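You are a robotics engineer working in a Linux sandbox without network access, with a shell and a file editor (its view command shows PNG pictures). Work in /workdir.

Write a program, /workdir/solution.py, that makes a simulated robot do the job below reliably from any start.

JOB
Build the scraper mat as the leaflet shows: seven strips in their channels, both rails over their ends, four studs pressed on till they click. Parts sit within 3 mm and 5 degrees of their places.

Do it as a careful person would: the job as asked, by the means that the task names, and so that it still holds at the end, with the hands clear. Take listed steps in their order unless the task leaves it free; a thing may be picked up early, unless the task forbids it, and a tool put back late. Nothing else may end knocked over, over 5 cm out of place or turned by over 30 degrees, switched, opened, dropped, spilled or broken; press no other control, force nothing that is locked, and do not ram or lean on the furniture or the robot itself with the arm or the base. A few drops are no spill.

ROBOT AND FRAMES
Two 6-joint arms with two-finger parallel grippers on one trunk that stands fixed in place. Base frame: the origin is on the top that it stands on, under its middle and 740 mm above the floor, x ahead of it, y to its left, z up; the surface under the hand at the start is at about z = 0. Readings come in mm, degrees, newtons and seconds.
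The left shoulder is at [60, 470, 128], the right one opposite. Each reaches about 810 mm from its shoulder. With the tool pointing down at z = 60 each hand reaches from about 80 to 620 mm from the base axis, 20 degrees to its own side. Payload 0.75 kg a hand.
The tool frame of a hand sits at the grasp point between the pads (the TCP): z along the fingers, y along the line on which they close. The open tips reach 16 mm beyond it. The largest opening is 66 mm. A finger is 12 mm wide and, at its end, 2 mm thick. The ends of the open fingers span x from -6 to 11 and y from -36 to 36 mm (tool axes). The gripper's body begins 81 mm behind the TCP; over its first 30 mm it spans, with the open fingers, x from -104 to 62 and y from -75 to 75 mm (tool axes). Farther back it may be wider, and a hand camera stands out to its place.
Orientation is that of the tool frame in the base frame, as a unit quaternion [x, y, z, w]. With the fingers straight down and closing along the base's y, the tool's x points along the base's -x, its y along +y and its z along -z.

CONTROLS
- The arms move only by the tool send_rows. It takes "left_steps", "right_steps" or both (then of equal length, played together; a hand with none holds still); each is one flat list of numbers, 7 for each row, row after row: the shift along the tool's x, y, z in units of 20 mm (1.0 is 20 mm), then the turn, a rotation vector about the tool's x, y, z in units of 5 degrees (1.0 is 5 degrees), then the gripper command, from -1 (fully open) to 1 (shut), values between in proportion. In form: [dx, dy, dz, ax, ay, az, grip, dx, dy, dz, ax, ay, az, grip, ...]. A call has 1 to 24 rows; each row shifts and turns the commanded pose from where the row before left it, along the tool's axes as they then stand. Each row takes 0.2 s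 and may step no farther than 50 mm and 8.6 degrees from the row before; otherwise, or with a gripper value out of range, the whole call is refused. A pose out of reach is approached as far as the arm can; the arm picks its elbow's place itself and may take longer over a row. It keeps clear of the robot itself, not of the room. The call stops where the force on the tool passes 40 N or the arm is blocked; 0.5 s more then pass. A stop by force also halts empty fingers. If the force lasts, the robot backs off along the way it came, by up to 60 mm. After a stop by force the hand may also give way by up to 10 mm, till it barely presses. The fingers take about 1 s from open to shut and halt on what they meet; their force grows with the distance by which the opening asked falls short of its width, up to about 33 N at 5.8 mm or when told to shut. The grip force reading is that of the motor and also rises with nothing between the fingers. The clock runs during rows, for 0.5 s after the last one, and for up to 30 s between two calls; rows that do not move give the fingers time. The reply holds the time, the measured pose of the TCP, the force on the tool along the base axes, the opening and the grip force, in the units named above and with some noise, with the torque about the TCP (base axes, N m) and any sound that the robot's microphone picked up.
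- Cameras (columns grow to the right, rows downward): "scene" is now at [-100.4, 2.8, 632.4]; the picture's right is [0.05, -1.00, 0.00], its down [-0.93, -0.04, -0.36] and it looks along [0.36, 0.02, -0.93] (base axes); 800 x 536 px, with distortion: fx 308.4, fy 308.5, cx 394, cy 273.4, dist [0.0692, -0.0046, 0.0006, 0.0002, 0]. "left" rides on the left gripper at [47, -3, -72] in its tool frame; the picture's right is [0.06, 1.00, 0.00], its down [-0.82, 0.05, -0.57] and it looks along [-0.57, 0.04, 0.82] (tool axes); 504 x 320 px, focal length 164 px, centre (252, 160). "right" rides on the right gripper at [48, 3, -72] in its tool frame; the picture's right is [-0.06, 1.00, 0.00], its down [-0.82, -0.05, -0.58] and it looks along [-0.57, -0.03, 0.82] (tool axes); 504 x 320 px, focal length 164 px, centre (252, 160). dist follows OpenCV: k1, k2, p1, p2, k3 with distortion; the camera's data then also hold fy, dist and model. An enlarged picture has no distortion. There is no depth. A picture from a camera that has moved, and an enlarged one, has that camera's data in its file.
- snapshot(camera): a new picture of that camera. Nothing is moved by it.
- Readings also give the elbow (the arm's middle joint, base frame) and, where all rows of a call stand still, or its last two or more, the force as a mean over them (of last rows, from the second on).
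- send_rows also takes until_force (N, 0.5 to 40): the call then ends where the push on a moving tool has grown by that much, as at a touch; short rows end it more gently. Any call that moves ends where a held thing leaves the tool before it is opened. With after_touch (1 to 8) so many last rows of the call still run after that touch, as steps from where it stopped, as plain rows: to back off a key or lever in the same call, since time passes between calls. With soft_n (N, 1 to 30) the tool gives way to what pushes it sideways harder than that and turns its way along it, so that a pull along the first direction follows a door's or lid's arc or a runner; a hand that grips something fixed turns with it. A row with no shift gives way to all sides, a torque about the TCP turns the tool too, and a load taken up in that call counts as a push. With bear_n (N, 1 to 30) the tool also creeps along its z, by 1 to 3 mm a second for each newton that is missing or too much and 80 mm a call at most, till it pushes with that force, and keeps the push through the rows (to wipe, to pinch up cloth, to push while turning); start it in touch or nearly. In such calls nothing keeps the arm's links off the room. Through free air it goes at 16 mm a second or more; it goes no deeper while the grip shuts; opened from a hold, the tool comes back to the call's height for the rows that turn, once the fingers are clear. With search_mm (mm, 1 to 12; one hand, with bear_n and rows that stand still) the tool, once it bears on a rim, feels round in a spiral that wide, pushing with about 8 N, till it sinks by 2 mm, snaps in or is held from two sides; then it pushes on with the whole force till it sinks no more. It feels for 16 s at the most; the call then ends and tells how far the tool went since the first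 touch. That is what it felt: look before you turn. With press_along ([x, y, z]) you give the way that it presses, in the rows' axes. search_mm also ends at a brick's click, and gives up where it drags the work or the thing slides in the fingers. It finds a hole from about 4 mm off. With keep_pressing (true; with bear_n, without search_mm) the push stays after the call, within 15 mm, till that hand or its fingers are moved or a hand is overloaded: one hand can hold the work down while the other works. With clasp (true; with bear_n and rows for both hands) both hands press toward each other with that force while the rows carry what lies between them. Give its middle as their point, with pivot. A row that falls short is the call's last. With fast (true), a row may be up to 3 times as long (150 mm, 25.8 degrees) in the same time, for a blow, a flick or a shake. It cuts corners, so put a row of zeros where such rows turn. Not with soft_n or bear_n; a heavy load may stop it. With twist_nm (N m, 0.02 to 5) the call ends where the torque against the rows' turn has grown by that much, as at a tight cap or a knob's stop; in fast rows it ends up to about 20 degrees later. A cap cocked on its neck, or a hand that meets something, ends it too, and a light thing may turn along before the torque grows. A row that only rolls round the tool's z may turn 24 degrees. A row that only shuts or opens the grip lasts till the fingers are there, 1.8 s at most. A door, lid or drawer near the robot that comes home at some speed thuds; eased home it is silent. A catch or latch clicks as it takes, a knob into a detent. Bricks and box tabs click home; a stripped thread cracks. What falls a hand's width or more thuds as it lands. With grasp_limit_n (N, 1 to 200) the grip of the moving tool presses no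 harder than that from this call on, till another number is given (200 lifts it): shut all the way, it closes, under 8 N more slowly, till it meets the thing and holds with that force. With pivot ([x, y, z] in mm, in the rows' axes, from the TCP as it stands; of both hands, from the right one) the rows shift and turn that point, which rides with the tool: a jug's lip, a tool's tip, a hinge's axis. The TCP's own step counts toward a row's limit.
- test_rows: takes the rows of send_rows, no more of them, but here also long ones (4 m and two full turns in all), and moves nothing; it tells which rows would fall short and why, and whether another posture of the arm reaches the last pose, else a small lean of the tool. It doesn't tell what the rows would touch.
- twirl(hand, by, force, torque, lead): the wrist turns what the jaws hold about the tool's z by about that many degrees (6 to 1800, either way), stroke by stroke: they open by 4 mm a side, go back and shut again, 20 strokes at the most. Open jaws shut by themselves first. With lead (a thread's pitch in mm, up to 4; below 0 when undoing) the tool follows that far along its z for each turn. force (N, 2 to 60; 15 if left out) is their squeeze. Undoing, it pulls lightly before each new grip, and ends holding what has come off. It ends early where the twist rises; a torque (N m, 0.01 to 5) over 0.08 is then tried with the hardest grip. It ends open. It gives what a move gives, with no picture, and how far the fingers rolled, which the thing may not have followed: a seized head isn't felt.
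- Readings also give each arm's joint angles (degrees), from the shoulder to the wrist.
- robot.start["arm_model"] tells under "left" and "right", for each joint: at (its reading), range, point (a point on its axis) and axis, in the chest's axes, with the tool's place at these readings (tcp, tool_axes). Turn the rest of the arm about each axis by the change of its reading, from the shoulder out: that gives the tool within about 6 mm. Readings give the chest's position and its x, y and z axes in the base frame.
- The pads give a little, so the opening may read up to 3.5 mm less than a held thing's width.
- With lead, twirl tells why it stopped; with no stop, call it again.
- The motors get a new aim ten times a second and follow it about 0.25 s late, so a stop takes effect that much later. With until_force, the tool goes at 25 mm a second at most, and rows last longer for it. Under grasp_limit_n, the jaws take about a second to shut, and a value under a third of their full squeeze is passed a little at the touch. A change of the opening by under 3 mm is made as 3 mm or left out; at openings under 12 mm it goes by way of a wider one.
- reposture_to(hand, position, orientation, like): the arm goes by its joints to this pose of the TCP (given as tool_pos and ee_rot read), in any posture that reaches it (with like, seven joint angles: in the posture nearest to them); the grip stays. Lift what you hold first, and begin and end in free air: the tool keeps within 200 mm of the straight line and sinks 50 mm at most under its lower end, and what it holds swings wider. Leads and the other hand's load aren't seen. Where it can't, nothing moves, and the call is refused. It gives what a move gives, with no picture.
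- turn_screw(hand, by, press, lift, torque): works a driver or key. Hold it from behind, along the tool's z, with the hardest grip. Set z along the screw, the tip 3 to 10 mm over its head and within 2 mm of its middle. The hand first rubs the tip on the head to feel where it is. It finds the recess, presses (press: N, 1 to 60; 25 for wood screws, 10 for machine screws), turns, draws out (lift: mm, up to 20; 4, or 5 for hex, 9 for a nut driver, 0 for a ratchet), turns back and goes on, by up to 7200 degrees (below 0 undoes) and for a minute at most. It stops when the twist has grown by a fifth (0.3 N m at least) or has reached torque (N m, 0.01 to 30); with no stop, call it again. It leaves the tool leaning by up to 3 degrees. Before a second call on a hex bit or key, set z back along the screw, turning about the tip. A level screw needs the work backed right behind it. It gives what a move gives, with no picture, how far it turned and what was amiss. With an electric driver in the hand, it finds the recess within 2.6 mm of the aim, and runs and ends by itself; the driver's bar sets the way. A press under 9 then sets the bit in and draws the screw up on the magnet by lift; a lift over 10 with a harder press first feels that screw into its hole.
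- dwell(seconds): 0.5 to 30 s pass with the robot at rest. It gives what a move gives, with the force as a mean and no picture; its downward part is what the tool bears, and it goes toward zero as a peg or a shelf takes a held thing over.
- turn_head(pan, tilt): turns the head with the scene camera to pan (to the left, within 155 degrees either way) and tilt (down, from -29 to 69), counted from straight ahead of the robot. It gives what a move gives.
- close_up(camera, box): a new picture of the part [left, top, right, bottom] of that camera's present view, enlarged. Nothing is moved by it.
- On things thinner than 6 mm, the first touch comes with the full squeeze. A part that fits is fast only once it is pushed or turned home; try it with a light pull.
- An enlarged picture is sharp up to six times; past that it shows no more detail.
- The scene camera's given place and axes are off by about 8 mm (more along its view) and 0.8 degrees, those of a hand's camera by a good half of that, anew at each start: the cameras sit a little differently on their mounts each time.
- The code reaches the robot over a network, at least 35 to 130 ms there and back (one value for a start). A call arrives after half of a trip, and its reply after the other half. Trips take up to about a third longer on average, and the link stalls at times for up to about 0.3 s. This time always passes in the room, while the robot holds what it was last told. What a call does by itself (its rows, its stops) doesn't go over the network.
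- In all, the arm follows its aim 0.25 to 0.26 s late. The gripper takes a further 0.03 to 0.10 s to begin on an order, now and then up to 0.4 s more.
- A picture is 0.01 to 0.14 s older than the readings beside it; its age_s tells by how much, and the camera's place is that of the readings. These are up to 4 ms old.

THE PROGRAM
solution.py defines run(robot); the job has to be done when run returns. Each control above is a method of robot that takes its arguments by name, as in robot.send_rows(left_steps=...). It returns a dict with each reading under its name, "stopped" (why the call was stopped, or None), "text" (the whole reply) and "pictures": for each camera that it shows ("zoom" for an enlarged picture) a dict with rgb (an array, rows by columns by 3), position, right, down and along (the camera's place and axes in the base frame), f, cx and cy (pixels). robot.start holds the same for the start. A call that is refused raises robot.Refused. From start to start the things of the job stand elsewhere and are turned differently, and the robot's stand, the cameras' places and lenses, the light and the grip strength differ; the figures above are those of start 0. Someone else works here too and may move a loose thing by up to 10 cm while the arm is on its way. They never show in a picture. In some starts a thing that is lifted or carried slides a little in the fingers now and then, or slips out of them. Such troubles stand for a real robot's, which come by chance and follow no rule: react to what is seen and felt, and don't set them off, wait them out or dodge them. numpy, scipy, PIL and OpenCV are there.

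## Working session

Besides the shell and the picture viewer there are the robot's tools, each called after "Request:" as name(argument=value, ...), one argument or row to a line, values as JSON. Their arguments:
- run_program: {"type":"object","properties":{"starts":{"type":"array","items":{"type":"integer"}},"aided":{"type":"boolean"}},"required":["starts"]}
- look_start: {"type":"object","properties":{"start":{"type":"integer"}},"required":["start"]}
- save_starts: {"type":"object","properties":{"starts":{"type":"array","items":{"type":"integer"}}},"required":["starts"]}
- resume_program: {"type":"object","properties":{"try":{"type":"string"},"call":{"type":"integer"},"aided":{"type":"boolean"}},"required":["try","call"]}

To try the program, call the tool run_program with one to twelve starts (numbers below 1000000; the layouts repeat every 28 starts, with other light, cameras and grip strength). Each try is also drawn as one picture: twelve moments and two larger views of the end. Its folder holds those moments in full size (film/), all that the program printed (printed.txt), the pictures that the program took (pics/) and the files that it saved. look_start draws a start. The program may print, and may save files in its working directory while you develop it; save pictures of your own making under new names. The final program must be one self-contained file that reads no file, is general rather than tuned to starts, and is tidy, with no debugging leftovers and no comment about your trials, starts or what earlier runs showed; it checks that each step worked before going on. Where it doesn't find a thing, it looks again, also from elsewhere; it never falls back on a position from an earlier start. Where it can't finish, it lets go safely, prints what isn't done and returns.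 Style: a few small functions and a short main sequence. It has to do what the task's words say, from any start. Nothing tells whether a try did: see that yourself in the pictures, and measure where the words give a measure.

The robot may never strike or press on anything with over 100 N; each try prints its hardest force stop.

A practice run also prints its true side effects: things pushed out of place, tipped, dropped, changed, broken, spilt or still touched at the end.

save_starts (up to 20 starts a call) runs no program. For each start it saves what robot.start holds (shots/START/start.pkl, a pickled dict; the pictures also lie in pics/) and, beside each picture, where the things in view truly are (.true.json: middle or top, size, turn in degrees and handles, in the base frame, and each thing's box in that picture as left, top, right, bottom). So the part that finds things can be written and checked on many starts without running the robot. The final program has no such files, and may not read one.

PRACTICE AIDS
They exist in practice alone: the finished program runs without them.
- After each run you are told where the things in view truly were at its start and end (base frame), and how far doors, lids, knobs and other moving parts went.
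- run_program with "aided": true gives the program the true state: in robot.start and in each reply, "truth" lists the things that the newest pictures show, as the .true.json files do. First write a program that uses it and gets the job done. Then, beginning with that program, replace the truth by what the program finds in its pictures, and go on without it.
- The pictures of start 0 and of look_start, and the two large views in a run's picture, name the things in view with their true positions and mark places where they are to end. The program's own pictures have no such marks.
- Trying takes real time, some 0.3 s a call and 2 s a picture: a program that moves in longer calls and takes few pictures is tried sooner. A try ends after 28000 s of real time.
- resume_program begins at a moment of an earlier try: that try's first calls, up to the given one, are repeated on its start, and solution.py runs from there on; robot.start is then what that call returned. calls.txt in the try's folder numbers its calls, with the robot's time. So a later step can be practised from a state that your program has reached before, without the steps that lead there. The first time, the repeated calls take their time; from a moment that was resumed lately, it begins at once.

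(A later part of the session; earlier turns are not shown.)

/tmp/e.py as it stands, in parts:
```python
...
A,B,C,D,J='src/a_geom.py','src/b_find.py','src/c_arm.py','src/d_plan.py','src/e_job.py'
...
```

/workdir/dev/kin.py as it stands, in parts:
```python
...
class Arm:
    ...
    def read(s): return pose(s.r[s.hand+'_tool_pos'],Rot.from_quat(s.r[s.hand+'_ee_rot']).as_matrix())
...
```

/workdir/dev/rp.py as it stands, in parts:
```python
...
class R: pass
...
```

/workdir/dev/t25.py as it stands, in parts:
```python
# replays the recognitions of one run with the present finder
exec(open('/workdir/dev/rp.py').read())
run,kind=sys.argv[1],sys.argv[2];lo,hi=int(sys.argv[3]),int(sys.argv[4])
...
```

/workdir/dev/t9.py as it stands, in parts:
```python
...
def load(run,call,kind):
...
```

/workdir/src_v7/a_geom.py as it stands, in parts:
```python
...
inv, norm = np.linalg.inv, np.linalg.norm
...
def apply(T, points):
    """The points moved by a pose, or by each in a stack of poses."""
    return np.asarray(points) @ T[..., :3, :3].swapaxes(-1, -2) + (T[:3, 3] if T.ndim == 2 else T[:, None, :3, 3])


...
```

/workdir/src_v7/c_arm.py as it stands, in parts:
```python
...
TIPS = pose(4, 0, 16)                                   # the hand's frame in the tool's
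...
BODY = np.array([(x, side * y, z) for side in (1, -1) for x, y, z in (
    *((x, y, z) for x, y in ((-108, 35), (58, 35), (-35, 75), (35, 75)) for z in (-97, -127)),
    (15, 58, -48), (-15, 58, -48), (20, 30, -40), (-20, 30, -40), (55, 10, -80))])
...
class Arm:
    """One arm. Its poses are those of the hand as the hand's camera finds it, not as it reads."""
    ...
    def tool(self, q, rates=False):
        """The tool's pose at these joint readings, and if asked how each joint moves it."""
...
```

View /workdir/runs/024_start281/film.png

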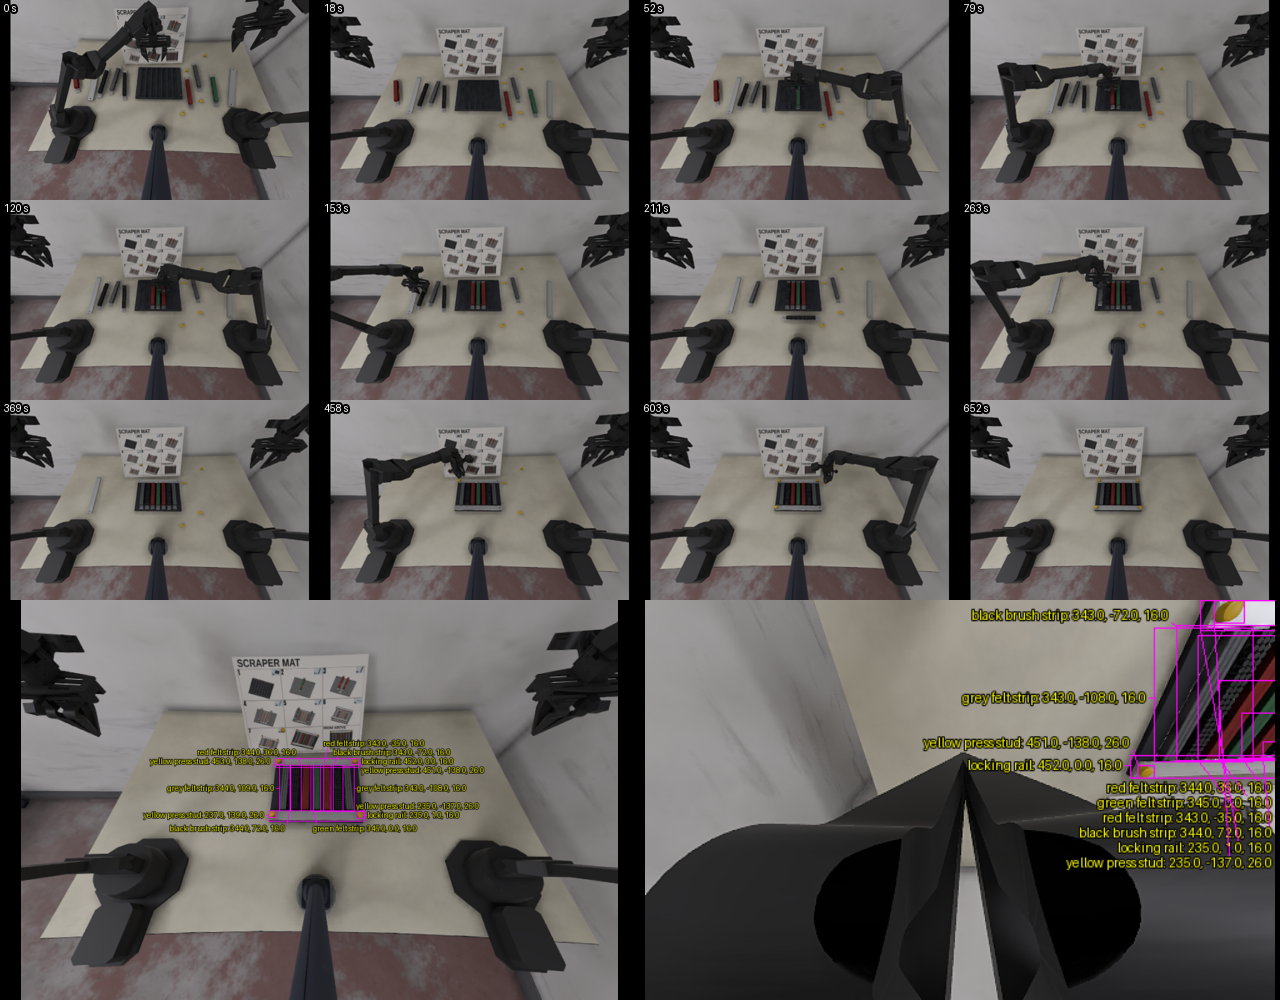

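Request:
run_program(
  starts=[308,310,312,313,314,316,317,319,320,321,323,324],
)

```text
start 308: the program ran to its end; ended at 834 s after 677 calls; force stops 0; side effects: none; picture: runs/025_start308/film.png
truly, at the start (base frame, mm): grey felt strip middle [260.0, -206.0, 11.0], turned -95.0 degrees; black brush strip middle [333.0, 242.0, 11.0], turned -92.0 degrees; red felt strip middle [254.0, 373.0, 11.0], turned -91.0 degrees; green felt strip middle [249.0, -296.0, 11.0], turned -86.0 degrees; red felt strip middle [189.0, -147.0, 11.0], turned 95.0 degrees; black brush strip middle [290.0, 415.0, 11.0], turned -90.0 degrees; grey felt strip middle [393.0, 316.0, 11.0], turned 95.0 degrees; locking rail middle [402.0, 476.0, 4.0], turned 1.0 degrees; locking rail middle [318.0, -382.0, 4.0], turned 179.0 degrees; yellow press stud middle [447.0, -157.0, 6.0], turned -105.0 degrees; yellow press stud middle [511.0, -267.0, 6.0], turned -166.0 degrees; yellow press stud middle [-4.0, -198.0, 6.0], turned 75.0 degrees; yellow press stud middle [453.0, -252.0, 6.0], turned -100.0 degrees; rubber mat bed middle [295.0, 50.0, 14.0], turned -90.0 degrees; leaflet middle [579.0, 50.0, 133.0], turned -90.0 degrees
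truly, at the end (base frame, mm): grey felt strip middle [294.0, -57.0, 16.0], turned -90.0 degrees; black brush strip middle [294.0, -20.0, 16.0], turned -90.0 degrees; red felt strip middle [295.0, 88.0, 16.0], turned -90.0 degrees; green felt strip middle [295.0, 52.0, 16.0], turned 90.0 degrees; red felt strip middle [294.0, 16.0, 16.0], turned 90.0 degrees; black brush strip middle [294.0, 123.0, 16.0], turned -90.0 degrees; grey felt strip middle [294.0, 160.0, 16.0], turned 90.0 degrees; locking rail middle [403.0, 52.0, 16.0], turned -90.0 degrees; locking rail middle [187.0, 52.0, 16.0], turned -90.0 degrees; yellow press stud middle [187.0, -86.0, 26.0], turned -123.0 degrees; yellow press stud middle [187.0, 190.0, 26.0], turned -42.0 degrees; yellow press stud middle [403.0, 190.0, 26.0], turned 105.0 degrees; yellow press stud middle [403.0, -86.0, 26.0], turned -41.0 degrees
The mat is built.

start 310: the program ran to its end; ended at 801 s after 629 calls; force stops 0; side effects: none; picture: runs/025_start310/film.png
truly, at the start (base frame, mm): grey felt strip middle [311.0, -154.0, 11.0], turned -96.0 degrees; black brush strip middle [337.0, 301.0, 11.0], turned -92.0 degrees; red felt strip middle [443.0, 417.0, 11.0], turned -91.0 degrees; green felt strip middle [343.0, -212.0, 11.0], turned -88.0 degrees; red felt strip middle [323.0, -83.0, 11.0], turned -89.0 degrees; black brush strip middle [320.0, 505.0, 11.0], turned -89.0 degrees; grey felt strip middle [259.0, 353.0, 11.0], turned -91.0 degrees; locking rail middle [364.0, 601.0, 4.0], turned -14.0 degrees; locking rail middle [379.0, -330.0, 4.0], turned 178.0 degrees; yellow press stud middle [358.0, -269.0, 6.0], turned -121.0 degrees; yellow press stud middle [537.0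, -198.0, 6.0], turned 10.0 degrees; yellow press stud middle [461.0, -160.0, 6.0], turned 55.0 degrees; yellow press stud middle [164.0, -159.0, 6.0], turned 114.0 degrees; rubber mat bed middle [345.0, 100.0, 14.0], turned -90.0 degrees; leaflet middle [595.0, 123.0, 133.0], turned -91.0 degrees
truly, at the end (base frame, mm): grey felt strip middle [345.0, -8.0, 16.0], turned -90.0 degrees; black brush strip middle [345.0, 28.0, 16.0], turned -90.0 degrees; red felt strip middle [345.0, 136.0, 16.0], turned -90.0 degrees; green felt strip middle [346.0, 100.0, 16.0], turned 90.0 degrees; red felt strip middle [345.0, 65.0, 16.0], turned 90.0 degrees; black brush strip middle [345.0, 173.0, 16.0], turned -90.0 degrees; grey felt strip middle [345.0, 209.0, 16.0], turned -90.0 degrees; locking rail middle [453.0, 101.0, 16.0], turned -90.0 degrees; locking rail middle [237.0, 100.0, 16.0], turned -90.0 degrees; yellow press stud middle [237.0, 238.0, 26.0], turned -29.0 degrees; yellow press stud middle [453.0, -37.0, 26.0], turned 38.0 degrees; yellow press stud middle [237.0, -38.0, 26.0], turned 119.0 degrees; yellow press stud middle [453.0, 239.0, 26.0], turned 173.0 degrees
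green: it is no longer there
rail: stopped in row 6 (left hand): the held thing left the tool; the commanded pose is now the measured one
rail: stopped in row 14 (right hand): the held thing left the tool; the commanded pose is now the measured one
rail: the grasp has missed
rail: the grasp has missed
The mat is built.

start 312: the program ran to its end; ended at 714 s after 597 calls; force stops 0; side effects: none; picture: runs/025_start312/film.png
truly, at the start (base frame, mm): grey felt strip middle [365.0, -111.0, 11.0], turned -85.0 degrees; black brush strip middle [315.0, 291.0, 11.0], turned -88.0 degrees; red felt strip middle [340.0, 410.0, 11.0], turned -90.0 degrees; green felt strip middle [339.0, -220.0, 11.0], turned -84.0 degrees; red felt strip middle [122.0, -172.0, 11.0], turned 38.0 degrees; black brush strip middle [349.0, 472.0, 11.0], turned -88.0 degrees; grey felt strip middle [334.0, 355.0, 11.0], turned -96.0 degrees; locking rail middle [374.0, 595.0, 4.0], turned -31.0 degrees; locking rail middle [416.0, -297.0, 4.0], turned 2.0 degrees; yellow press stud middle [127.0, 50.0, 6.0], turned -147.0 degrees; yellow press stud middle [605.0, -134.0, 6.0], turned -41.0 degrees; yellow press stud middle [485.0, -181.0, 6.0], turned -4.0 degrees; yellow press stud middle [307.0, -428.0, 6.0], turned 159.0 degrees; rubber mat bed middle [345.0, 100.0, 14.0], turned -90.0 degrees; leaflet middle [608.0, 215.0, 133.0], turned -85.0 degrees
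truly, at the end (base frame, mm): grey felt strip middle [344.0, -5.0, 16.0], turned -90.0 degrees; black brush strip middle [344.0, 32.0, 16.0], turned -90.0 degrees; red felt strip middle [343.0, 140.0, 16.0], turned -90.0 degrees; green felt strip middle [345.0, 104.0, 16.0], turned 90.0 degrees; red felt strip middle [344.0, 68.0, 16.0], turned 90.0 degrees; black brush strip middle [343.0, 175.0, 16.0], turned -90.0 degrees; grey felt strip middle [343.0, 212.0, 16.0], turned -90.0 degrees; locking rail middle [453.0, 104.0, 16.0], turned -90.0 degrees; locking rail middle [236.0, 103.0, 16.0], turned 90.0 degrees; yellow press stud middle [452.0, 242.0, 26.0], turned -85.0 degrees; yellow press stud middle [237.0, -35.0, 26.0], turned -11.0 degrees; yellow press stud middle [236.0, 241.0, 26.0], turned 85.0 degrees; yellow press stud middle [453.0, -34.0, 26.0], turned -157.0 degrees
The mat is built.

start 313: the program ran to its end; ended at 672 s after 546 calls; force stops 0; side effects: none; picture: runs/025_start313/film.png
truly, at the start (base frame, mm): grey felt strip middle [167.0, -145.0, 11.0], turned 92.0 degrees; black brush strip middle [349.0, 299.0, 11.0], turned -89.0 degrees; red felt strip middle [358.0, 451.0, 11.0], turned -94.0 degrees; green felt strip middle [449.0, -178.0, 11.0], turned -111.0 degrees; red felt strip middle [186.0, -89.0, 11.0], turned 93.0 degrees; black brush strip middle [330.0, 534.0, 11.0], turned -79.0 degrees; grey felt strip middle [408.0, 358.0, 11.0], turned -86.0 degrees; locking rail middle [437.0, 655.0, 4.0], turned 0.0 degrees; locking rail middle [363.0, -335.0, 4.0], turned 1.0 degrees; yellow press stud middle [329.0, -271.0, 6.0], turned -33.0 degrees; yellow press stud middle [184.0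, 27.0, 6.0], turned -146.0 degrees; yellow press stud middle [269.0, -284.0, 6.0], turned 15.0 degrees; yellow press stud middle [500.0, -262.0, 6.0], turned -105.0 degrees; rubber mat bed middle [345.0, 100.0, 14.0], turned -90.0 degrees; leaflet middle [605.0, 103.0, 133.0], turned -91.0 degrees
truly, at the end (base frame, mm): grey felt strip middle [344.0, -7.0, 16.0], turned 90.0 degrees; black brush strip middle [344.0, 29.0, 16.0], turned -90.0 degrees; red felt strip middle [344.0, 137.0, 16.0], turned -90.0 degrees; green felt strip middle [345.0, 101.0, 16.0], turned 90.0 degrees; red felt strip middle [344.0, 65.0, 16.0], turned 90.0 degrees; black brush strip middle [344.0, 173.0, 16.0], turned -90.0 degrees; grey felt strip middle [344.0, 209.0, 16.0], turned -90.0 degrees; locking rail middle [453.0, 101.0, 16.0], turned -90.0 degrees; locking rail middle [236.0, 100.0, 16.0], turned 90.0 degrees; yellow press stud middle [453.0, -37.0, 26.0], turned 1.0 degrees; yellow press stud middle [453.0, 239.0, 26.0], turned -140.0 degrees; yellow press stud middle [237.0, -37.0, 26.0], turned 10.0 degrees; yellow press stud middle [237.0, 239.0, 26.0], turned -137.0 degrees
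red: it is no longer there
The mat is built.

start 314: the program ran to its end; ended at 757 s after 629 calls; force stops 0; side effects: none; picture: runs/025_start314/film.png
truly, at the start (base frame, mm): grey felt strip middle [505.0, -273.0, 11.0], turned -81.0 degrees; black brush strip middle [288.0, 296.0, 11.0], turned -87.0 degrees; red felt strip middle [459.0, 409.0, 11.0], turned -93.0 degrees; green felt strip middle [241.0, -187.0, 11.0], turned -69.0 degrees; red felt strip middle [354.0, -86.0, 11.0], turned -88.0 degrees; black brush strip middle [315.0, 485.0, 11.0], turned -86.0 degrees; grey felt strip middle [397.0, 352.0, 11.0], turned -93.0 degrees; locking rail middle [437.0, 604.0, 4.0], turned -25.0 degrees; locking rail middle [518.0, -376.0, 4.0], turned 179.0 degrees; yellow press stud middle [277.0, -320.0, 6.0], turned -61.0 degrees; yellow press stud middle [96.0, -151.0, 6.0], turned 59.0 degrees; yellow press stud middle [410.0, -197.0, 6.0], turned 26.0 degrees; yellow press stud middle [154.0, -279.0, 6.0], turned 95.0 degrees; rubber mat bed middle [345.0, 100.0, 14.0], turned -90.0 degrees; leaflet middle [602.0, 74.0, 133.0], turned -88.0 degrees
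truly, at the end (base frame, mm): grey felt strip middle [344.0, -5.0, 16.0], turned -89.0 degrees; black brush strip middle [343.0, 31.0, 16.0], turned -89.0 degrees; red felt strip middle [341.0, 139.0, 16.0], turned -89.0 degrees; green felt strip middle [342.0, 103.0, 16.0], turned 91.0 degrees; red felt strip middle [343.0, 67.0, 16.0], turned 91.0 degrees; black brush strip middle [340.0, 175.0, 16.0], turned -89.0 degrees; grey felt strip middle [339.0, 211.0, 16.0], turned -89.0 degrees; locking rail middle [450.0, 105.0, 16.0], turned -89.0 degrees; locking rail middle [234.0, 101.0, 16.0], turned -89.0 degrees; yellow press stud middle [237.0, -37.0, 26.0], turned 25.0 degrees; yellow press stud middle [447.0, 243.0, 26.0], turned 121.0 degrees; yellow press stud middle [453.0, -33.0, 26.0], turned 56.0 degrees; yellow press stud middle [231.0, 239.0, 26.0], turned 34.0 degrees
The mat is built.

start 316: the program ran to its end; ended at 783 s after 646 calls; force stops 0; side effects: none; picture: runs/025_start316/film.png
truly, at the start (base frame, mm): grey felt strip middle [377.0, -186.0, 11.0], turned -71.0 degrees; black brush strip middle [319.0, 308.0, 11.0], turned -88.0 degrees; red felt strip middle [358.0, 419.0, 11.0], turned -90.0 degrees; green felt strip middle [68.0, -202.0, 11.0], turned -175.0 degrees; red felt strip middle [365.0, -92.0, 11.0], turned -97.0 degrees; black brush strip middle [303.0, 491.0, 11.0], turned -73.0 degrees; grey felt strip middle [353.0, 374.0, 11.0], turned -87.0 degrees; locking rail middle [501.0, 591.0, 4.0], turned -1.0 degrees; locking rail middle [360.0, -325.0, 4.0], turned 0.0 degrees; yellow press stud middle [211.0, -140.0, 6.0], turned -79.0 degrees; yellow press stud middle [330.0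, -278.0, 6.0], turned -3.0 degrees; yellow press stud middle [529.0, -280.0, 6.0], turned -117.0 degrees; yellow press stud middle [419.0, -430.0, 6.0], turned 50.0 degrees
truly, at the end (base frame, mm): grey felt strip middle [345.0, -6.0, 16.0], turned -90.0 degrees; black brush strip middle [344.0, 30.0, 16.0], turned -90.0 degrees; red felt strip middle [344.0, 137.0, 16.0], turned -90.0 degrees; green felt strip middle [345.0, 102.0, 16.0], turned -90.0 degrees; red felt strip middle [345.0, 66.0, 16.0], turned 90.0 degrees; black brush strip middle [344.0, 173.0, 16.0], turned -90.0 degrees; grey felt strip middle [344.0, 210.0, 16.0], turned -90.0 degrees; locking rail middle [453.0, 101.0, 16.0], turned -90.0 degrees; locking rail middle [237.0, 101.0, 16.0], turned 90.0 degrees; yellow press stud middle [453.0, 240.0, 26.0], turned -25.0 degrees; yellow press stud middle [453.0, -36.0, 26.0], turned 29.0 degrees; yellow press stud middle [237.0, 240.0, 26.0], turned -29.0 degrees; yellow press stud middle [237.0, -36.0, 26.0], turned 100.0 degrees
rail: stopped in row 11 (right hand): the held thing left the tool; the commanded pose is now the measured one
stud: the grasp has missed
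The mat is built.

start 317: the program ran to its end; ended at 1097 s after 804 calls; force stops 0; side effects: none; picture: runs/025_start317/film.png
truly, at the start (base frame, mm): grey felt strip middle [317.0, -251.0, 11.0], turned -87.0 degrees; black brush strip middle [355.0, 180.0, 11.0], turned -88.0 degrees; red felt strip middle [379.0, 309.0, 11.0], turned -87.0 degrees; green felt strip middle [168.0, -318.0, 11.0], turned -90.0 degrees; red felt strip middle [331.0, -184.0, 11.0], turned -91.0 degrees; black brush strip middle [359.0, 376.0, 11.0], turned -84.0 degrees; grey felt strip middle [335.0, 244.0, 11.0], turned -88.0 degrees; locking rail middle [332.0, 491.0, 4.0], turned 23.0 degrees; locking rail middle [470.0, -427.0, 4.0], turned -39.0 degrees; yellow press stud middle [40.0, -89.0, 6.0], turned -104.0 degrees; yellow press stud middle [613.0, -207.0, 6.0], turned 170.0 degrees; yellow press stud middle [604.0, -262.0, 6.0], turned 102.0 degrees; yellow press stud middle [135.0, -270.0, 6.0], turned -160.0 degrees
truly, at the end (base frame, mm): grey felt strip middle [344.0, -106.0, 16.0], turned -90.0 degrees; black brush strip middle [344.0, -70.0, 16.0], turned 90.0 degrees; red felt strip middle [344.0, 39.0, 16.0], turned -90.0 degrees; green felt strip middle [345.0, 3.0, 16.0], turned -90.0 degrees; red felt strip middle [344.0, -33.0, 16.0], turned -90.0 degrees; black brush strip middle [344.0, 75.0, 16.0], turned -90.0 degrees; grey felt strip middle [343.0, 111.0, 16.0], turned -90.0 degrees; locking rail middle [452.0, 3.0, 16.0], turned 90.0 degrees; locking rail middle [236.0, 3.0, 16.0], turned 90.0 degrees; yellow press stud middle [452.0, -135.0, 26.0], turned 80.0 degrees; yellow press stud middle [236.0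, -135.0, 26.0], turned 3.0 degrees; yellow press stud middle [236.0, 141.0, 26.0], turned 169.0 degrees; yellow press stud middle [452.0, 141.0, 26.0], turned 116.0 degrees
green: the grasp has missed
green: the grasp has missed
stud: the arm doesn't get there
stud: the arm doesn't get there
stud: the arm doesn't get there
stud: the arm doesn't get there
stud: the arm doesn't get there
stud: the arm doesn't get there
The mat is built.

start 319: the program ran to its end; ended at 850 s after 691 calls; force stops 1, the hardest at 40 N; side effects: none; picture: runs/025_start319/film.png
truly, at the start (base frame, mm): grey felt strip middle [329.0, -141.0, 11.0], turned -89.0 degrees; black brush strip middle [354.0, 284.0, 11.0], turned -90.0 degrees; red felt strip middle [286.0, 390.0, 11.0], turned -87.0 degrees; green felt strip middle [370.0, -204.0, 11.0], turned -88.0 degrees; red felt strip middle [340.0, -100.0, 11.0], turned -90.0 degrees; black brush strip middle [424.0, 455.0, 11.0], turned -88.0 degrees; grey felt strip middle [395.0, 341.0, 11.0], turned 92.0 degrees; locking rail middle [325.0, 562.0, 4.0], turned 160.0 degrees; locking rail middle [481.0, -369.0, 4.0], turned 173.0 degrees; yellow press stud middle [284.0, -259.0, 6.0], turned -142.0 degrees; yellow press stud middle [131.0, -162.0, 6.0], turned -101.0 degrees; yellow press stud middle [556.0, -185.0, 6.0], turned 148.0 degrees; yellow press stud middle [504.0, 12.0, 6.0], turned -173.0 degrees; rubber mat bed middle [345.0, 100.0, 14.0], turned -90.0 degrees; leaflet middle [629.0, 100.0, 133.0], turned -90.0 degrees
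truly, at the end (base frame, mm): grey felt strip middle [345.0, -6.0, 16.0], turned -90.0 degrees; black brush strip middle [345.0, 30.0, 16.0], turned -90.0 degrees; red felt strip middle [345.0, 138.0, 16.0], turned -90.0 degrees; green felt strip middle [346.0, 102.0, 16.0], turned 90.0 degrees; red felt strip middle [345.0, 66.0, 16.0], turned 90.0 degrees; black brush strip middle [345.0, 174.0, 16.0], turned -90.0 degrees; grey felt strip middle [345.0, 210.0, 16.0], turned 90.0 degrees; locking rail middle [453.0, 102.0, 16.0], turned 90.0 degrees; locking rail middle [237.0, 102.0, 16.0], turned -90.0 degrees; yellow press stud middle [237.0, 240.0, 26.0], turned -53.0 degrees; yellow press stud middle [453.0, 240.0, 26.0], turned -40.0 degrees; yellow press stud middle [453.0, -36.0, 26.0], turned 146.0 degrees; yellow press stud middle [237.0, -36.0, 26.0], turned -172.0 degrees
red: stopped in row 7 (left hand): the held thing left the tool; the commanded pose is now the measured one
rail: stopped in row 7 (right hand): the held thing left the tool; the commanded pose is now the measured one
stud: stopped in row 3 (right hand): the force on the tool passed its limit at 40 N (the readings are from after the stop); the commanded pose is now the measured one
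The mat is built.

start 320: the program ran to its end; ended at 882 s after 701 calls; force stops 0; side effects: none; picture: runs/025_start320/film.png
truly, at the start (base frame, mm): grey felt strip middle [322.0, -165.0, 11.0], turned -92.0 degrees; black brush strip middle [336.0, 291.0, 11.0], turned -90.0 degrees; red felt strip middle [316.0, 406.0, 11.0], turned 92.0 degrees; green felt strip middle [340.0, -210.0, 11.0], turned -90.0 degrees; red felt strip middle [336.0, -100.0, 11.0], turned -96.0 degrees; black brush strip middle [432.0, 463.0, 11.0], turned -84.0 degrees; grey felt strip middle [359.0, 341.0, 11.0], turned -90.0 degrees; locking rail middle [378.0, 550.0, 4.0], turned -6.0 degrees; locking rail middle [179.0, -274.0, 4.0], turned -173.0 degrees; yellow press stud middle [301.0, -355.0, 6.0], turned -105.0 degrees; yellow press stud middle [380.0, -294.0, 6.0], turned 69.0 degrees; yellow press stud middle [318.0, -419.0, 6.0], turned -74.0 degrees; yellow press stud middle [228.0, -428.0, 6.0], turned -104.0 degrees; rubber mat bed middle [345.0, 100.0, 14.0], turned -90.0 degrees; leaflet middle [618.0, 114.0, 133.0], turned -91.0 degrees
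truly, at the end (base frame, mm): grey felt strip middle [343.0, -4.0, 16.0], turned -90.0 degrees; black brush strip middle [344.0, 32.0, 16.0], turned -90.0 degrees; red felt strip middle [344.0, 140.0, 16.0], turned 90.0 degrees; green felt strip middle [344.0, 104.0, 16.0], turned 90.0 degrees; red felt strip middle [344.0, 68.0, 16.0], turned 90.0 degrees; black brush strip middle [344.0, 175.0, 16.0], turned -90.0 degrees; grey felt strip middle [344.0, 212.0, 16.0], turned -90.0 degrees; locking rail middle [452.0, 103.0, 16.0], turned -90.0 degrees; locking rail middle [236.0, 104.0, 16.0], turned -90.0 degrees; yellow press stud middle [237.0, 242.0, 26.0], turned -14.0 degrees; yellow press stud middle [452.0, -35.0, 26.0], turned -88.0 degrees; yellow press stud middle [453.0, 241.0, 26.0], turned 51.0 degrees; yellow press stud middle [236.0, -34.0, 26.0], turned -77.0 degrees
red: it is no longer there
The mat is built.

start 321: the program ran to its end; ended at 778 s after 636 calls; force stops 0; side effects: none; picture: runs/025_start321/film.png
truly, at the start (base frame, mm): grey felt strip middle [389.0, -157.0, 11.0], turned -86.0 degrees; black brush strip middle [370.0, 298.0, 11.0], turned -80.0 degrees; red felt strip middle [339.0, 416.0, 11.0], turned -91.0 degrees; green felt strip middle [273.0, -243.0, 11.0], turned -93.0 degrees; red felt strip middle [247.0, -88.0, 11.0], turned -91.0 degrees; black brush strip middle [432.0, 488.0, 11.0], turned -85.0 degrees; grey felt strip middle [359.0, 364.0, 11.0], turned -90.0 degrees; locking rail middle [421.0, 604.0, 4.0], turned -156.0 degrees; locking rail middle [583.0, -303.0, 4.0], turned -86.0 degrees; yellow press stud middle [429.0, -304.0, 6.0], turned -70.0 degrees;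 yellow press stud middle [95.0, 74.0, 6.0], turned -78.0 degrees; yellow press stud middle [194.0, -187.0, 6.0], turned 123.0 degrees; yellow press stud middle [523.0, -388.0, 6.0], turned -84.0 degrees; rubber mat bed middle [345.0, 100.0, 14.0], turned -90.0 degrees
truly, at the end (base frame, mm): grey felt strip middle [344.0, -7.0, 16.0], turned -90.0 degrees; black brush strip middle [344.0, 30.0, 16.0], turned -90.0 degrees; red felt strip middle [344.0, 137.0, 16.0], turned -90.0 degrees; green felt strip middle [345.0, 101.0, 16.0], turned 90.0 degrees; red felt strip middle [345.0, 66.0, 16.0], turned 90.0 degrees; black brush strip middle [344.0, 173.0, 16.0], turned -90.0 degrees; grey felt strip middle [344.0, 210.0, 16.0], turned -90.0 degrees; locking rail middle [453.0, 100.0, 16.0], turned 90.0 degrees; locking rail middle [236.0, 102.0, 16.0], turned -90.0 degrees; yellow press stud middle [452.0, -37.0, 26.0], turned -38.0 degrees; yellow press stud middle [453.0, 239.0, 26.0], turned -47.0 degrees; yellow press stud middle [237.0, 239.0, 26.0], turned 152.0 degrees; yellow press stud middle [236.0, -37.0, 26.0], turned -19.0 degrees
rail: stopped in row 18 (left hand): the held thing left the tool; the commanded pose is now the measured one
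The mat is built.

start 323: the program ran to its end; ended at 798 s after 649 calls; force stops 0; side effects: none; picture: runs/025_start323/film.png
truly, at the start (base frame, mm): grey felt strip middle [302.0, -154.0, 11.0], turned -87.0 degrees; black brush strip middle [338.0, 304.0, 11.0], turned -92.0 degrees; red felt strip middle [352.0, 420.0, 11.0], turned -92.0 degrees; green felt strip middle [419.0, -239.0, 11.0], turned 101.0 degrees; red felt strip middle [333.0, -94.0, 11.0], turned 85.0 degrees; black brush strip middle [327.0, 591.0, 11.0], turned 89.0 degrees; grey felt strip middle [320.0, 361.0, 11.0], turned -96.0 degrees; locking rail middle [322.0, 502.0, 4.0], turned -11.0 degrees; locking rail middle [460.0, -352.0, 4.0], turned -2.0 degrees; yellow press stud middle [275.0, -344.0, 6.0], turned 136.0 degrees; yellow press stud middle [149.0, -207.0, 6.0], turned -143.0 degrees; yellow press stud middle [460.0, -162.0, 6.0], turned -52.0 degrees; yellow press stud middle [195.0, -227.0, 6.0], turned -94.0 degrees; rubber mat bed middle [345.0, 100.0, 14.0], turned -90.0 degrees; leaflet middle [621.0, 118.0, 133.0], turned -88.0 degrees
truly, at the end (base frame, mm): grey felt strip middle [345.0, -6.0, 16.0], turned -90.0 degrees; black brush strip middle [344.0, 31.0, 16.0], turned -90.0 degrees; red felt strip middle [345.0, 139.0, 16.0], turned -90.0 degrees; green felt strip middle [345.0, 103.0, 16.0], turned -90.0 degrees; red felt strip middle [344.0, 67.0, 16.0], turned -90.0 degrees; black brush strip middle [344.0, 175.0, 16.0], turned 90.0 degrees; grey felt strip middle [344.0, 211.0, 16.0], turned -90.0 degrees; locking rail middle [453.0, 102.0, 16.0], turned -90.0 degrees; locking rail middle [237.0, 102.0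, 16.0], turned 90.0 degrees; yellow press stud middle [452.0, 241.0, 26.0], turned -129.0 degrees; yellow press stud middle [237.0, -36.0, 26.0], turned -139.0 degrees; yellow press stud middle [453.0, -35.0, 26.0], turned -28.0 degrees; yellow press stud middle [236.0, 240.0, 26.0], turned -36.0 degrees
rail: the hand's camera doesn't show what it should
The mat is built.

start 324: the program ran to its end; ended at 806 s after 677 calls; force stops 1, the hardest at 40 N; side effects: none; picture: runs/025_start324/film.png
truly, at the start (base frame, mm): grey felt strip middle [329.0, -162.0, 11.0], turned -97.0 degrees; black brush strip middle [274.0, 287.0, 11.0], turned 87.0 degrees; red felt strip middle [419.0, 414.0, 11.0], turned 85.0 degrees; green felt strip middle [524.0, -263.0, 11.0], turned 102.0 degrees; red felt strip middle [338.0, -87.0, 11.0], turned -91.0 degrees; black brush strip middle [340.0, 465.0, 11.0], turned -90.0 degrees; grey felt strip middle [421.0, 348.0, 11.0], turned -94.0 degrees; locking rail middle [349.0, 554.0, 4.0], turned 169.0 degrees; locking rail middle [147.0, -94.0, 4.0], turned 102.0 degrees; yellow press stud middle [473.0, -145.0, 6.0], turned 80.0 degrees; yellow press stud middle [318.0, -240.0, 6.0], turned -80.0 degrees; yellow press stud middle [558.0, -175.0, 6.0], turned -91.0 degrees; yellow press stud middle [225.0, -309.0, 6.0], turned -40.0 degrees; rubber mat bed middle [345.0, 100.0, 14.0], turned -90.0 degrees; leaflet middle [617.0, 80.0, 133.0], turned -89.0 degrees
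truly, at the end (base frame, mm): grey felt strip middle [345.0, -8.0, 16.0], turned -90.0 degrees; black brush strip middle [345.0, 29.0, 16.0], turned 90.0 degrees; red felt strip middle [346.0, 136.0, 16.0], turned 90.0 degrees; green felt strip middle [347.0, 101.0, 16.0], turned -90.0 degrees; red felt strip middle [346.0, 64.0, 16.0], turned 90.0 degrees; black brush strip middle [346.0, 173.0, 16.0], turned -90.0 degrees; grey felt strip middle [346.0, 208.0, 16.0], turned -90.0 degrees; locking rail middle [238.0, 100.0, 16.0], turned 90.0 degrees; locking rail middle [453.0, 101.0, 16.0], turned 90.0 degrees; yellow press stud middle [454.0, -38.0, 26.0], turned 89.0 degrees; yellow press stud middle [454.0, 238.0, 26.0], turned -111.0 degrees; yellow press stud middle [238.0, -37.0, 26.0], turned 113.0 degrees; yellow press stud middle [238.0, 239.0, 26.0], turned -65.0 degrees
green: it is no longer there
stud: stopped in row 3 (right hand): the force on the tool passed its limit at 40 N (the readings are from after the stop); the commanded pose is now the measured one
The mat is built.
```

```bash
cd /workdir; grep -c "heard: snap" runs/025_start*/log.txt | sed 's/.*://' | tr '\n' ' '; echo; grep -E "\] PICK (l|r)|TROUBLE in (pick|fit|put|thread|lay|press)" runs/025_start317/log.txt | grep -E "green|stud|TROUB" | cut -c1-165; grep -B9 -m1 "TROUBLE in pick the arm doesn't" runs/025_start317/log.txt | grep -v refit | cut -c1-170; grep -B7 -m1 "TROUBLE in pick the grasp" runs/025_start317/log.txt | cut -c1-170
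```

```text
4 4 4 4 4 4 4 4 4 4 4 4 
[34] PICK right green [ 181.8 -307.5   11.    -0.     0.     0.3] q0  cost 3.2 hold [ 0.   0.   1.6  0.  12.   0. ] goal [ 355.5   13.     5.     0.     0.  -179.4]
[268] PICK left green [353.8  14.7  19.3  -5.4   0.4   0.5] q0 askew cost 2.0 hold [  0.    0.    1.6   0.  -12.    0. ] goal [355.5  14.3   5.    0.   -0.    0.6]
[280] TROUBLE in pick the grasp has missed
[287] PICK right green [354.2  13.9  19.6   4.7   0.5   0.5] q0 askew cost 1.8 hold [  0.    0.    1.6   0.  -12.    0. ] goal [355.5  14.1   5.    0.   -0.    0.6]
[296] TROUBLE in pick the grasp has missed
[303] PICK left green [354.7  15.   21.5 -20.5   0.2   0.6] q0 askew cost 4.7 hold [ 0.   0.   1.6  0.  12.   0. ] goal [ 355.5   14.2    5.     0.     0.  -179.4]
[470] PICK left stud [ 51.8 -79.3   6.    0.    0.    0.7] q0  cost 5.0 hold [  0.    0.   -0.4 -12.6   7.3 119.5] goal [461.7 154.8  21.   -0.   -0.  120.5]
[478] TROUBLE in pick the arm doesn't get there
[485] PICK left stud [ 51.7 -79.3   6.    0.    0.    0.8] q0  cost 5.0 hold [  0.    0.   -0.4 -12.6   7.3 119.5] goal [461.7 154.8  21.   -0.   -0.  120.5]
[493] TROUBLE in pick the arm doesn't get there
[500] PICK right stud [ 148.2 -258.8    6.     0.     0.    -2.2] q0  cost 6.3 hold [  0.   0.  -1.   0.   0. 120.] goal [170.  40.   0.   0.   0. -60.]
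[520] PICK left stud [169.9  41.2   6.   -0.    0.   -2.4] q0  cost 1.7 hold [  0.    0.   -0.4  -3.1 -11.7 -29.9] goal [461.7 154.8  21.    0.   -0.  -29.5]
[573] PICK left stud [ 51.7 -79.3   6.    0.    0.    0.7] q0  cost 4.4 hold [  0.    0.   -0.4 -12.6   7.3 119.5] goal [ 245.6  152.8   21.     0.     0.  -179.5]
[581] TROUBLE in pick the arm doesn't get there
[587] PICK left stud [ 51.7 -79.3   6.    0.    0.    0.7] q0  cost 4.3 hold [  0.    0.   -0.4 -12.6   7.3 119.5] goal [ 245.6  152.8   21.     0.     0.  -179.5]
[595] TROUBLE in pick the arm doesn't get there
[601] PICK left stud [ 51.6 -79.4   6.    0.    0.    0.7] q0  cost 4.7 hold [  0.    0.   -0.4 -12.6   7.3 119.5] goal [245.6 152.8  21.   -0.   -0.  120.5]
[609] TROUBLE in pick the arm doesn't get there
[617] PICK right stud [ 617.5 -246.7    6.    -0.    -0.    -2.3] q0  cost 6.5 hold [  0.    0.    0.7   0.  -34.    0. ] goal [245.6 152.8  21.   -0.   -0.   60.5]
[683] PICK right stud [ 51.6 -79.4   6.    0.    0.    0.5] q0  cost 3.5 hold [  0.    0.   -0.4 -12.6   7.3 119.5] goal [ 464.2 -121.1   21.     0.    -0.    30.7]
[691] TROUBLE in pick the arm doesn't get there
[697] PICK right stud [ 51.9 -79.4   6.    0.    0.    0.5] q0  cost 3.5 hold [  0.    0.   -0.4   3.1  11.7 -29.9] goal [ 464.2 -121.2   21.     0.     0.  -179.3]
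[752] PICK right stud [ 625.5 -191.1    6.    -0.    -0.     3.2] q0  cost 5.7 hold [   0.     0.     0.2   25.1   14.5 -117.9] goal [ 248.2 -123.7   21.     0.     
[474] TEXT left hand out of reach, approached as far as the arm can: row 1 (row 1: the arm would meet the robot's body; short by 17.0 mm and 7.0 degrees)
[474]   l 7 at [88.7 -5.6 94.9] off [37.8 72.3 72.5] [-1.   3.8 31.7] dq [ -3.42 -16.51  13.43  -0.37   5.64  28.17] F [ 1.6 10.8 -1.1] gap 41.2 0.0 t 574.0
[475] TEXT left hand out of reach, approached as far as the arm can: row 9 (row 9: the arm would meet the robot's body; short by 15.0 mm and 5.0 degrees)
[475]   l 7 at [ 89.8   2.8 117.3] off [38.9 80.6 94.9] [-5.4  5.  39.9] dq [ -2.92 -21.01  16.43  -1.97   4.34  37.87] F [ 0.1 14.9 -3.1] gap 41.2 0.1 t 576.4
[476] TEXT left hand out of reach, approached as far as the arm can: row 13 (row 13: the arm would meet the robot's body; short by 10.0 mm and 3.0 degrees)
[476]   l 9 at [ 85.1   6.8 123.9] off [ 34.2  84.6 101.5] [-6.3  6.8 43. ] dq [ -2.72 -22.61  17.53  -1.07   3.94  41.07] F [-0.3 14.5 -1.8] gap 41.2 0.1 t 579.6
[477]   l 9 at [ 84.3   8.1 124.3] off [ 33.5  85.9 101.9] [-6.2  6.8 43.1] dq [ -2.62 -22.81  17.73  -1.07   4.04  41.27] F [-1.1 14.4 -3.4] gap 41.2 0.0 t 582.9
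[478]   l 9 at [ 85.    8.  124.4] off [ 34.1  85.8 101.9] [-6.   7.  43.3] dq [ -2.82 -22.71  17.53  -0.77   4.24  41.17] F [-0.7 14.1 -3.2] gap 41.2 0.0 t 586.1
[478] TROUBLE in pick the arm doesn't get there
[276]   learn l 200 match 0.66 0.84 284 shift [ 0.1  0.7 -0.3] [0.05 0.02 0.03] 
[276]   learn l 1 match 0.63 0.84 286 shift [-0.  0. -0.] [-0.01 -0.01 -0.  ] 
[276]   refit green match 0.83 0.89 moved [-2.83 -2.95  4.69 -6.83  0.25 -0.02] at [350.8  11.2  13.5 -12.4   0.7   0.5]
[277]   l 3 at [350.4  15.3  26.2] off [-0.6  1.4  0.4] [ 0.4 -0.1  0.1] dq [ 0.1  -0.12  0.08 -0.37  0.37  0.38] F [  9.5 -17.9  -3. ] gap 32.0 0.1 t 338.4
[278]   l 1 at [351.5  13.3  26.4] off [ 0.6 -0.5  0.5] [-0.5  0.   0.2] dq [-0.1  -0.12  0.18  0.23 -0.43  0.08] F [-5.4  8.5  2.1] gap 32.0 0.1 t 339.2
[279]   l 1 at [354.9  13.1  31. ] off [ 3.4 -0.2  4.6] [-0.6 -0.4  0.1] dq [-0.3 -0.4 -0.1  0.  -0.2 -0.2] F [-3.1  7.   5.6] gap 0.0 22.4 t 340.4
[280]   l 1 at [355.1  12.2  33.5] off [ 3.6 -1.1  7.1] [-0.9 -0.5  0.1] dq [-0.3 -0.6 -0.2  0.1 -0.2 -0.2] F [-1.1  0.1 -0.1] gap 33.0 0.2 t 342.3
[280] TROUBLE in pick the grasp has missed
```

```bash
cd /workdir && grep -h "out of reach" runs/0{19,2?}_start*/log.txt | sed -E 's/^\[[0-9]+\] //; s/[0-9.]+/N/g' | sort | uniq -c | cut -c1-200; cat > dev/t26.py <<'EOF'
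exec(open('/workdir/dev/rp.py').read())
r=R();r.start=pickle.load(open('/workdir/shots/0/start.pkl','rb'));A={s:Arm(r,s) for s in('left','right')}
rows=[]
for f in sorted(glob.glob('runs/02[0-9]_start*/log.pkl')):
    short={int(l[1:l.index(']')]) for l in open(f.replace('.pkl','.txt')) if 'out of reach' in l}
    for e in pickle.load(open(f,'rb')):
        a=A[e['side']];T=a.tool(e['q']);w=(T@(0,0,-200,1))[:3]
        if np.hypot(*w[:2])>170: continue
        s=a.shoulder[:2];t=np.clip(-s@(w[:2]-s)/norm(w[:2]-s)**2,0,1);fore=norm(s+t*(w[:2]-s))
        body=apply(T@TIPS,BODY);rows.append((round(fore),round(np.hypot(*w[:2])),round(np.hypot(body[:,0],body[:,1]).min()),w.round().tolist(),f[5:17],e['call'],e['side'],'SHORT'*(e['call'] in short)))
last=None
for x in sorted(rows)[:400]:
    k=(x[4],x[6],x[7],x[0]//8)
    if k not in globals().setdefault('S',set()) and x[0]<112: S.add(k);print(*x)
EOF
python3 dev/t26.py | head -30; awk -F'[][]' '$2>=258 && $2<=268' runs/025_start317/log.txt | grep -E "green|SEATED" | cut -c1-170
```

```text
     29 TEXT left hand out of reach, approached as far as the arm can: row N (row N: the arm would meet the robot's body; short by N mm and N degrees)
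     32 TEXT right hand out of reach, approached as far as the arm can: row N (row N: the arm would meet the robot's body; short by N mm and N degrees)
47 47 14 [12.0, 46.0, 305.0] 025_start317 607 left SHORT
48 48 14 [12.0, 46.0, 305.0] 025_start317 610 left SHORT
49 49 15 [12.0, 47.0, 301.0] 025_start317 611 left 
57 57 39 [38.0, 43.0, 338.0] 025_start317 578 left SHORT
58 58 40 [40.0, 42.0, 339.0] 025_start317 477 left 
67 67 32 [33.0, 59.0, 354.0] 025_start317 579 left SHORT
70 70 32 [36.0, 60.0, 354.0] 025_start317 594 left 
75 75 25 [25.0, 71.0, 372.0] 025_start317 580 left SHORT
84 114 53 [87.0, -73.0, 233.0] 021_start185 371 left 
84 125 89 [88.0, -89.0, 218.0] 021_start189 425 left 
86 111 72 [90.0, -66.0, 253.0] 023_start258 374 left 
87 108 48 [91.0, 59.0, 272.0] 021_start192 64 right 
87 113 71 [91.0, -66.0, 259.0] 020_start174 375 left 
88 88 22 [44.0, -76.0, 298.0] 025_start317 690 right 
88 88 24 [46.0, -75.0, 295.0] 025_start317 685 right SHORT
88 113 68 [93.0, -65.0, 255.0] 025_start314 393 left 
88 113 69 [93.0, -65.0, 222.0] 020_start174 369 left 
88 113 72 [92.0, -66.0, 225.0] 023_start258 367 left 
88 116 56 [92.0, -70.0, 284.0] 021_start185 368 left 
88 128 92 [93.0, -88.0, 270.0] 021_start189 423 left 
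89 109 49 [92.0, 59.0, 223.0] 021_start192 63 right 
96 107 33 [99.0, 40.0, 236.0] 025_start308 46 right 
98 99 38 [98.0, -3.0, 240.0] 020_start175 141 right 
98 113 47 [102.0, -48.0, 219.0] 023_start270 348 left 
98 122 64 [104.0, -64.0, 225.0] 024_start300 129 left 
99 101 44 [100.0, -10.0, 292.0] 025_start310 148 left 
99 114 61 [103.0, -48.0, 237.0] 021_start186 359 left 
100 103 43 [101.0, -15.0, 288.0] 022_start226 133 left 
101 102 36 [102.0, -10.0, 275.0] 020_start175 75 left 
101 123 52 [106.0, -62.0, 221.0] 021_start196 376 left 
[265] SEATED grey True
[265] DO_STEP green [0. 0.]
[266]   refit green match 1.00 0.37 moved [ 0.34 -0.1   0.    0.   -0.   -0.16] at [355.8  14.2   5.    0.   -0.    0.4]
[266]   refit green match 1.00 0.68 moved [-0.23  0.26  0.9   3.9   0.08 -0.23] at [355.3  14.5   5.9   3.9   0.1   0.4]
[266] empty green False
[266] BRING green 0
[268]   recognise green [360.  12.   0.] -> 4.2 0.83 green [353.8  14.7  19.3  -5.4   0.4   0.5] q0 askew
[268] PICK left green [353.8  14.7  19.3  -5.4   0.4   0.5] q0 askew cost 2.0 hold [  0.    0.    1.6   0.  -12.    0. ] goal [355.5  14.3   5.    0.   -0.    0.6]
```

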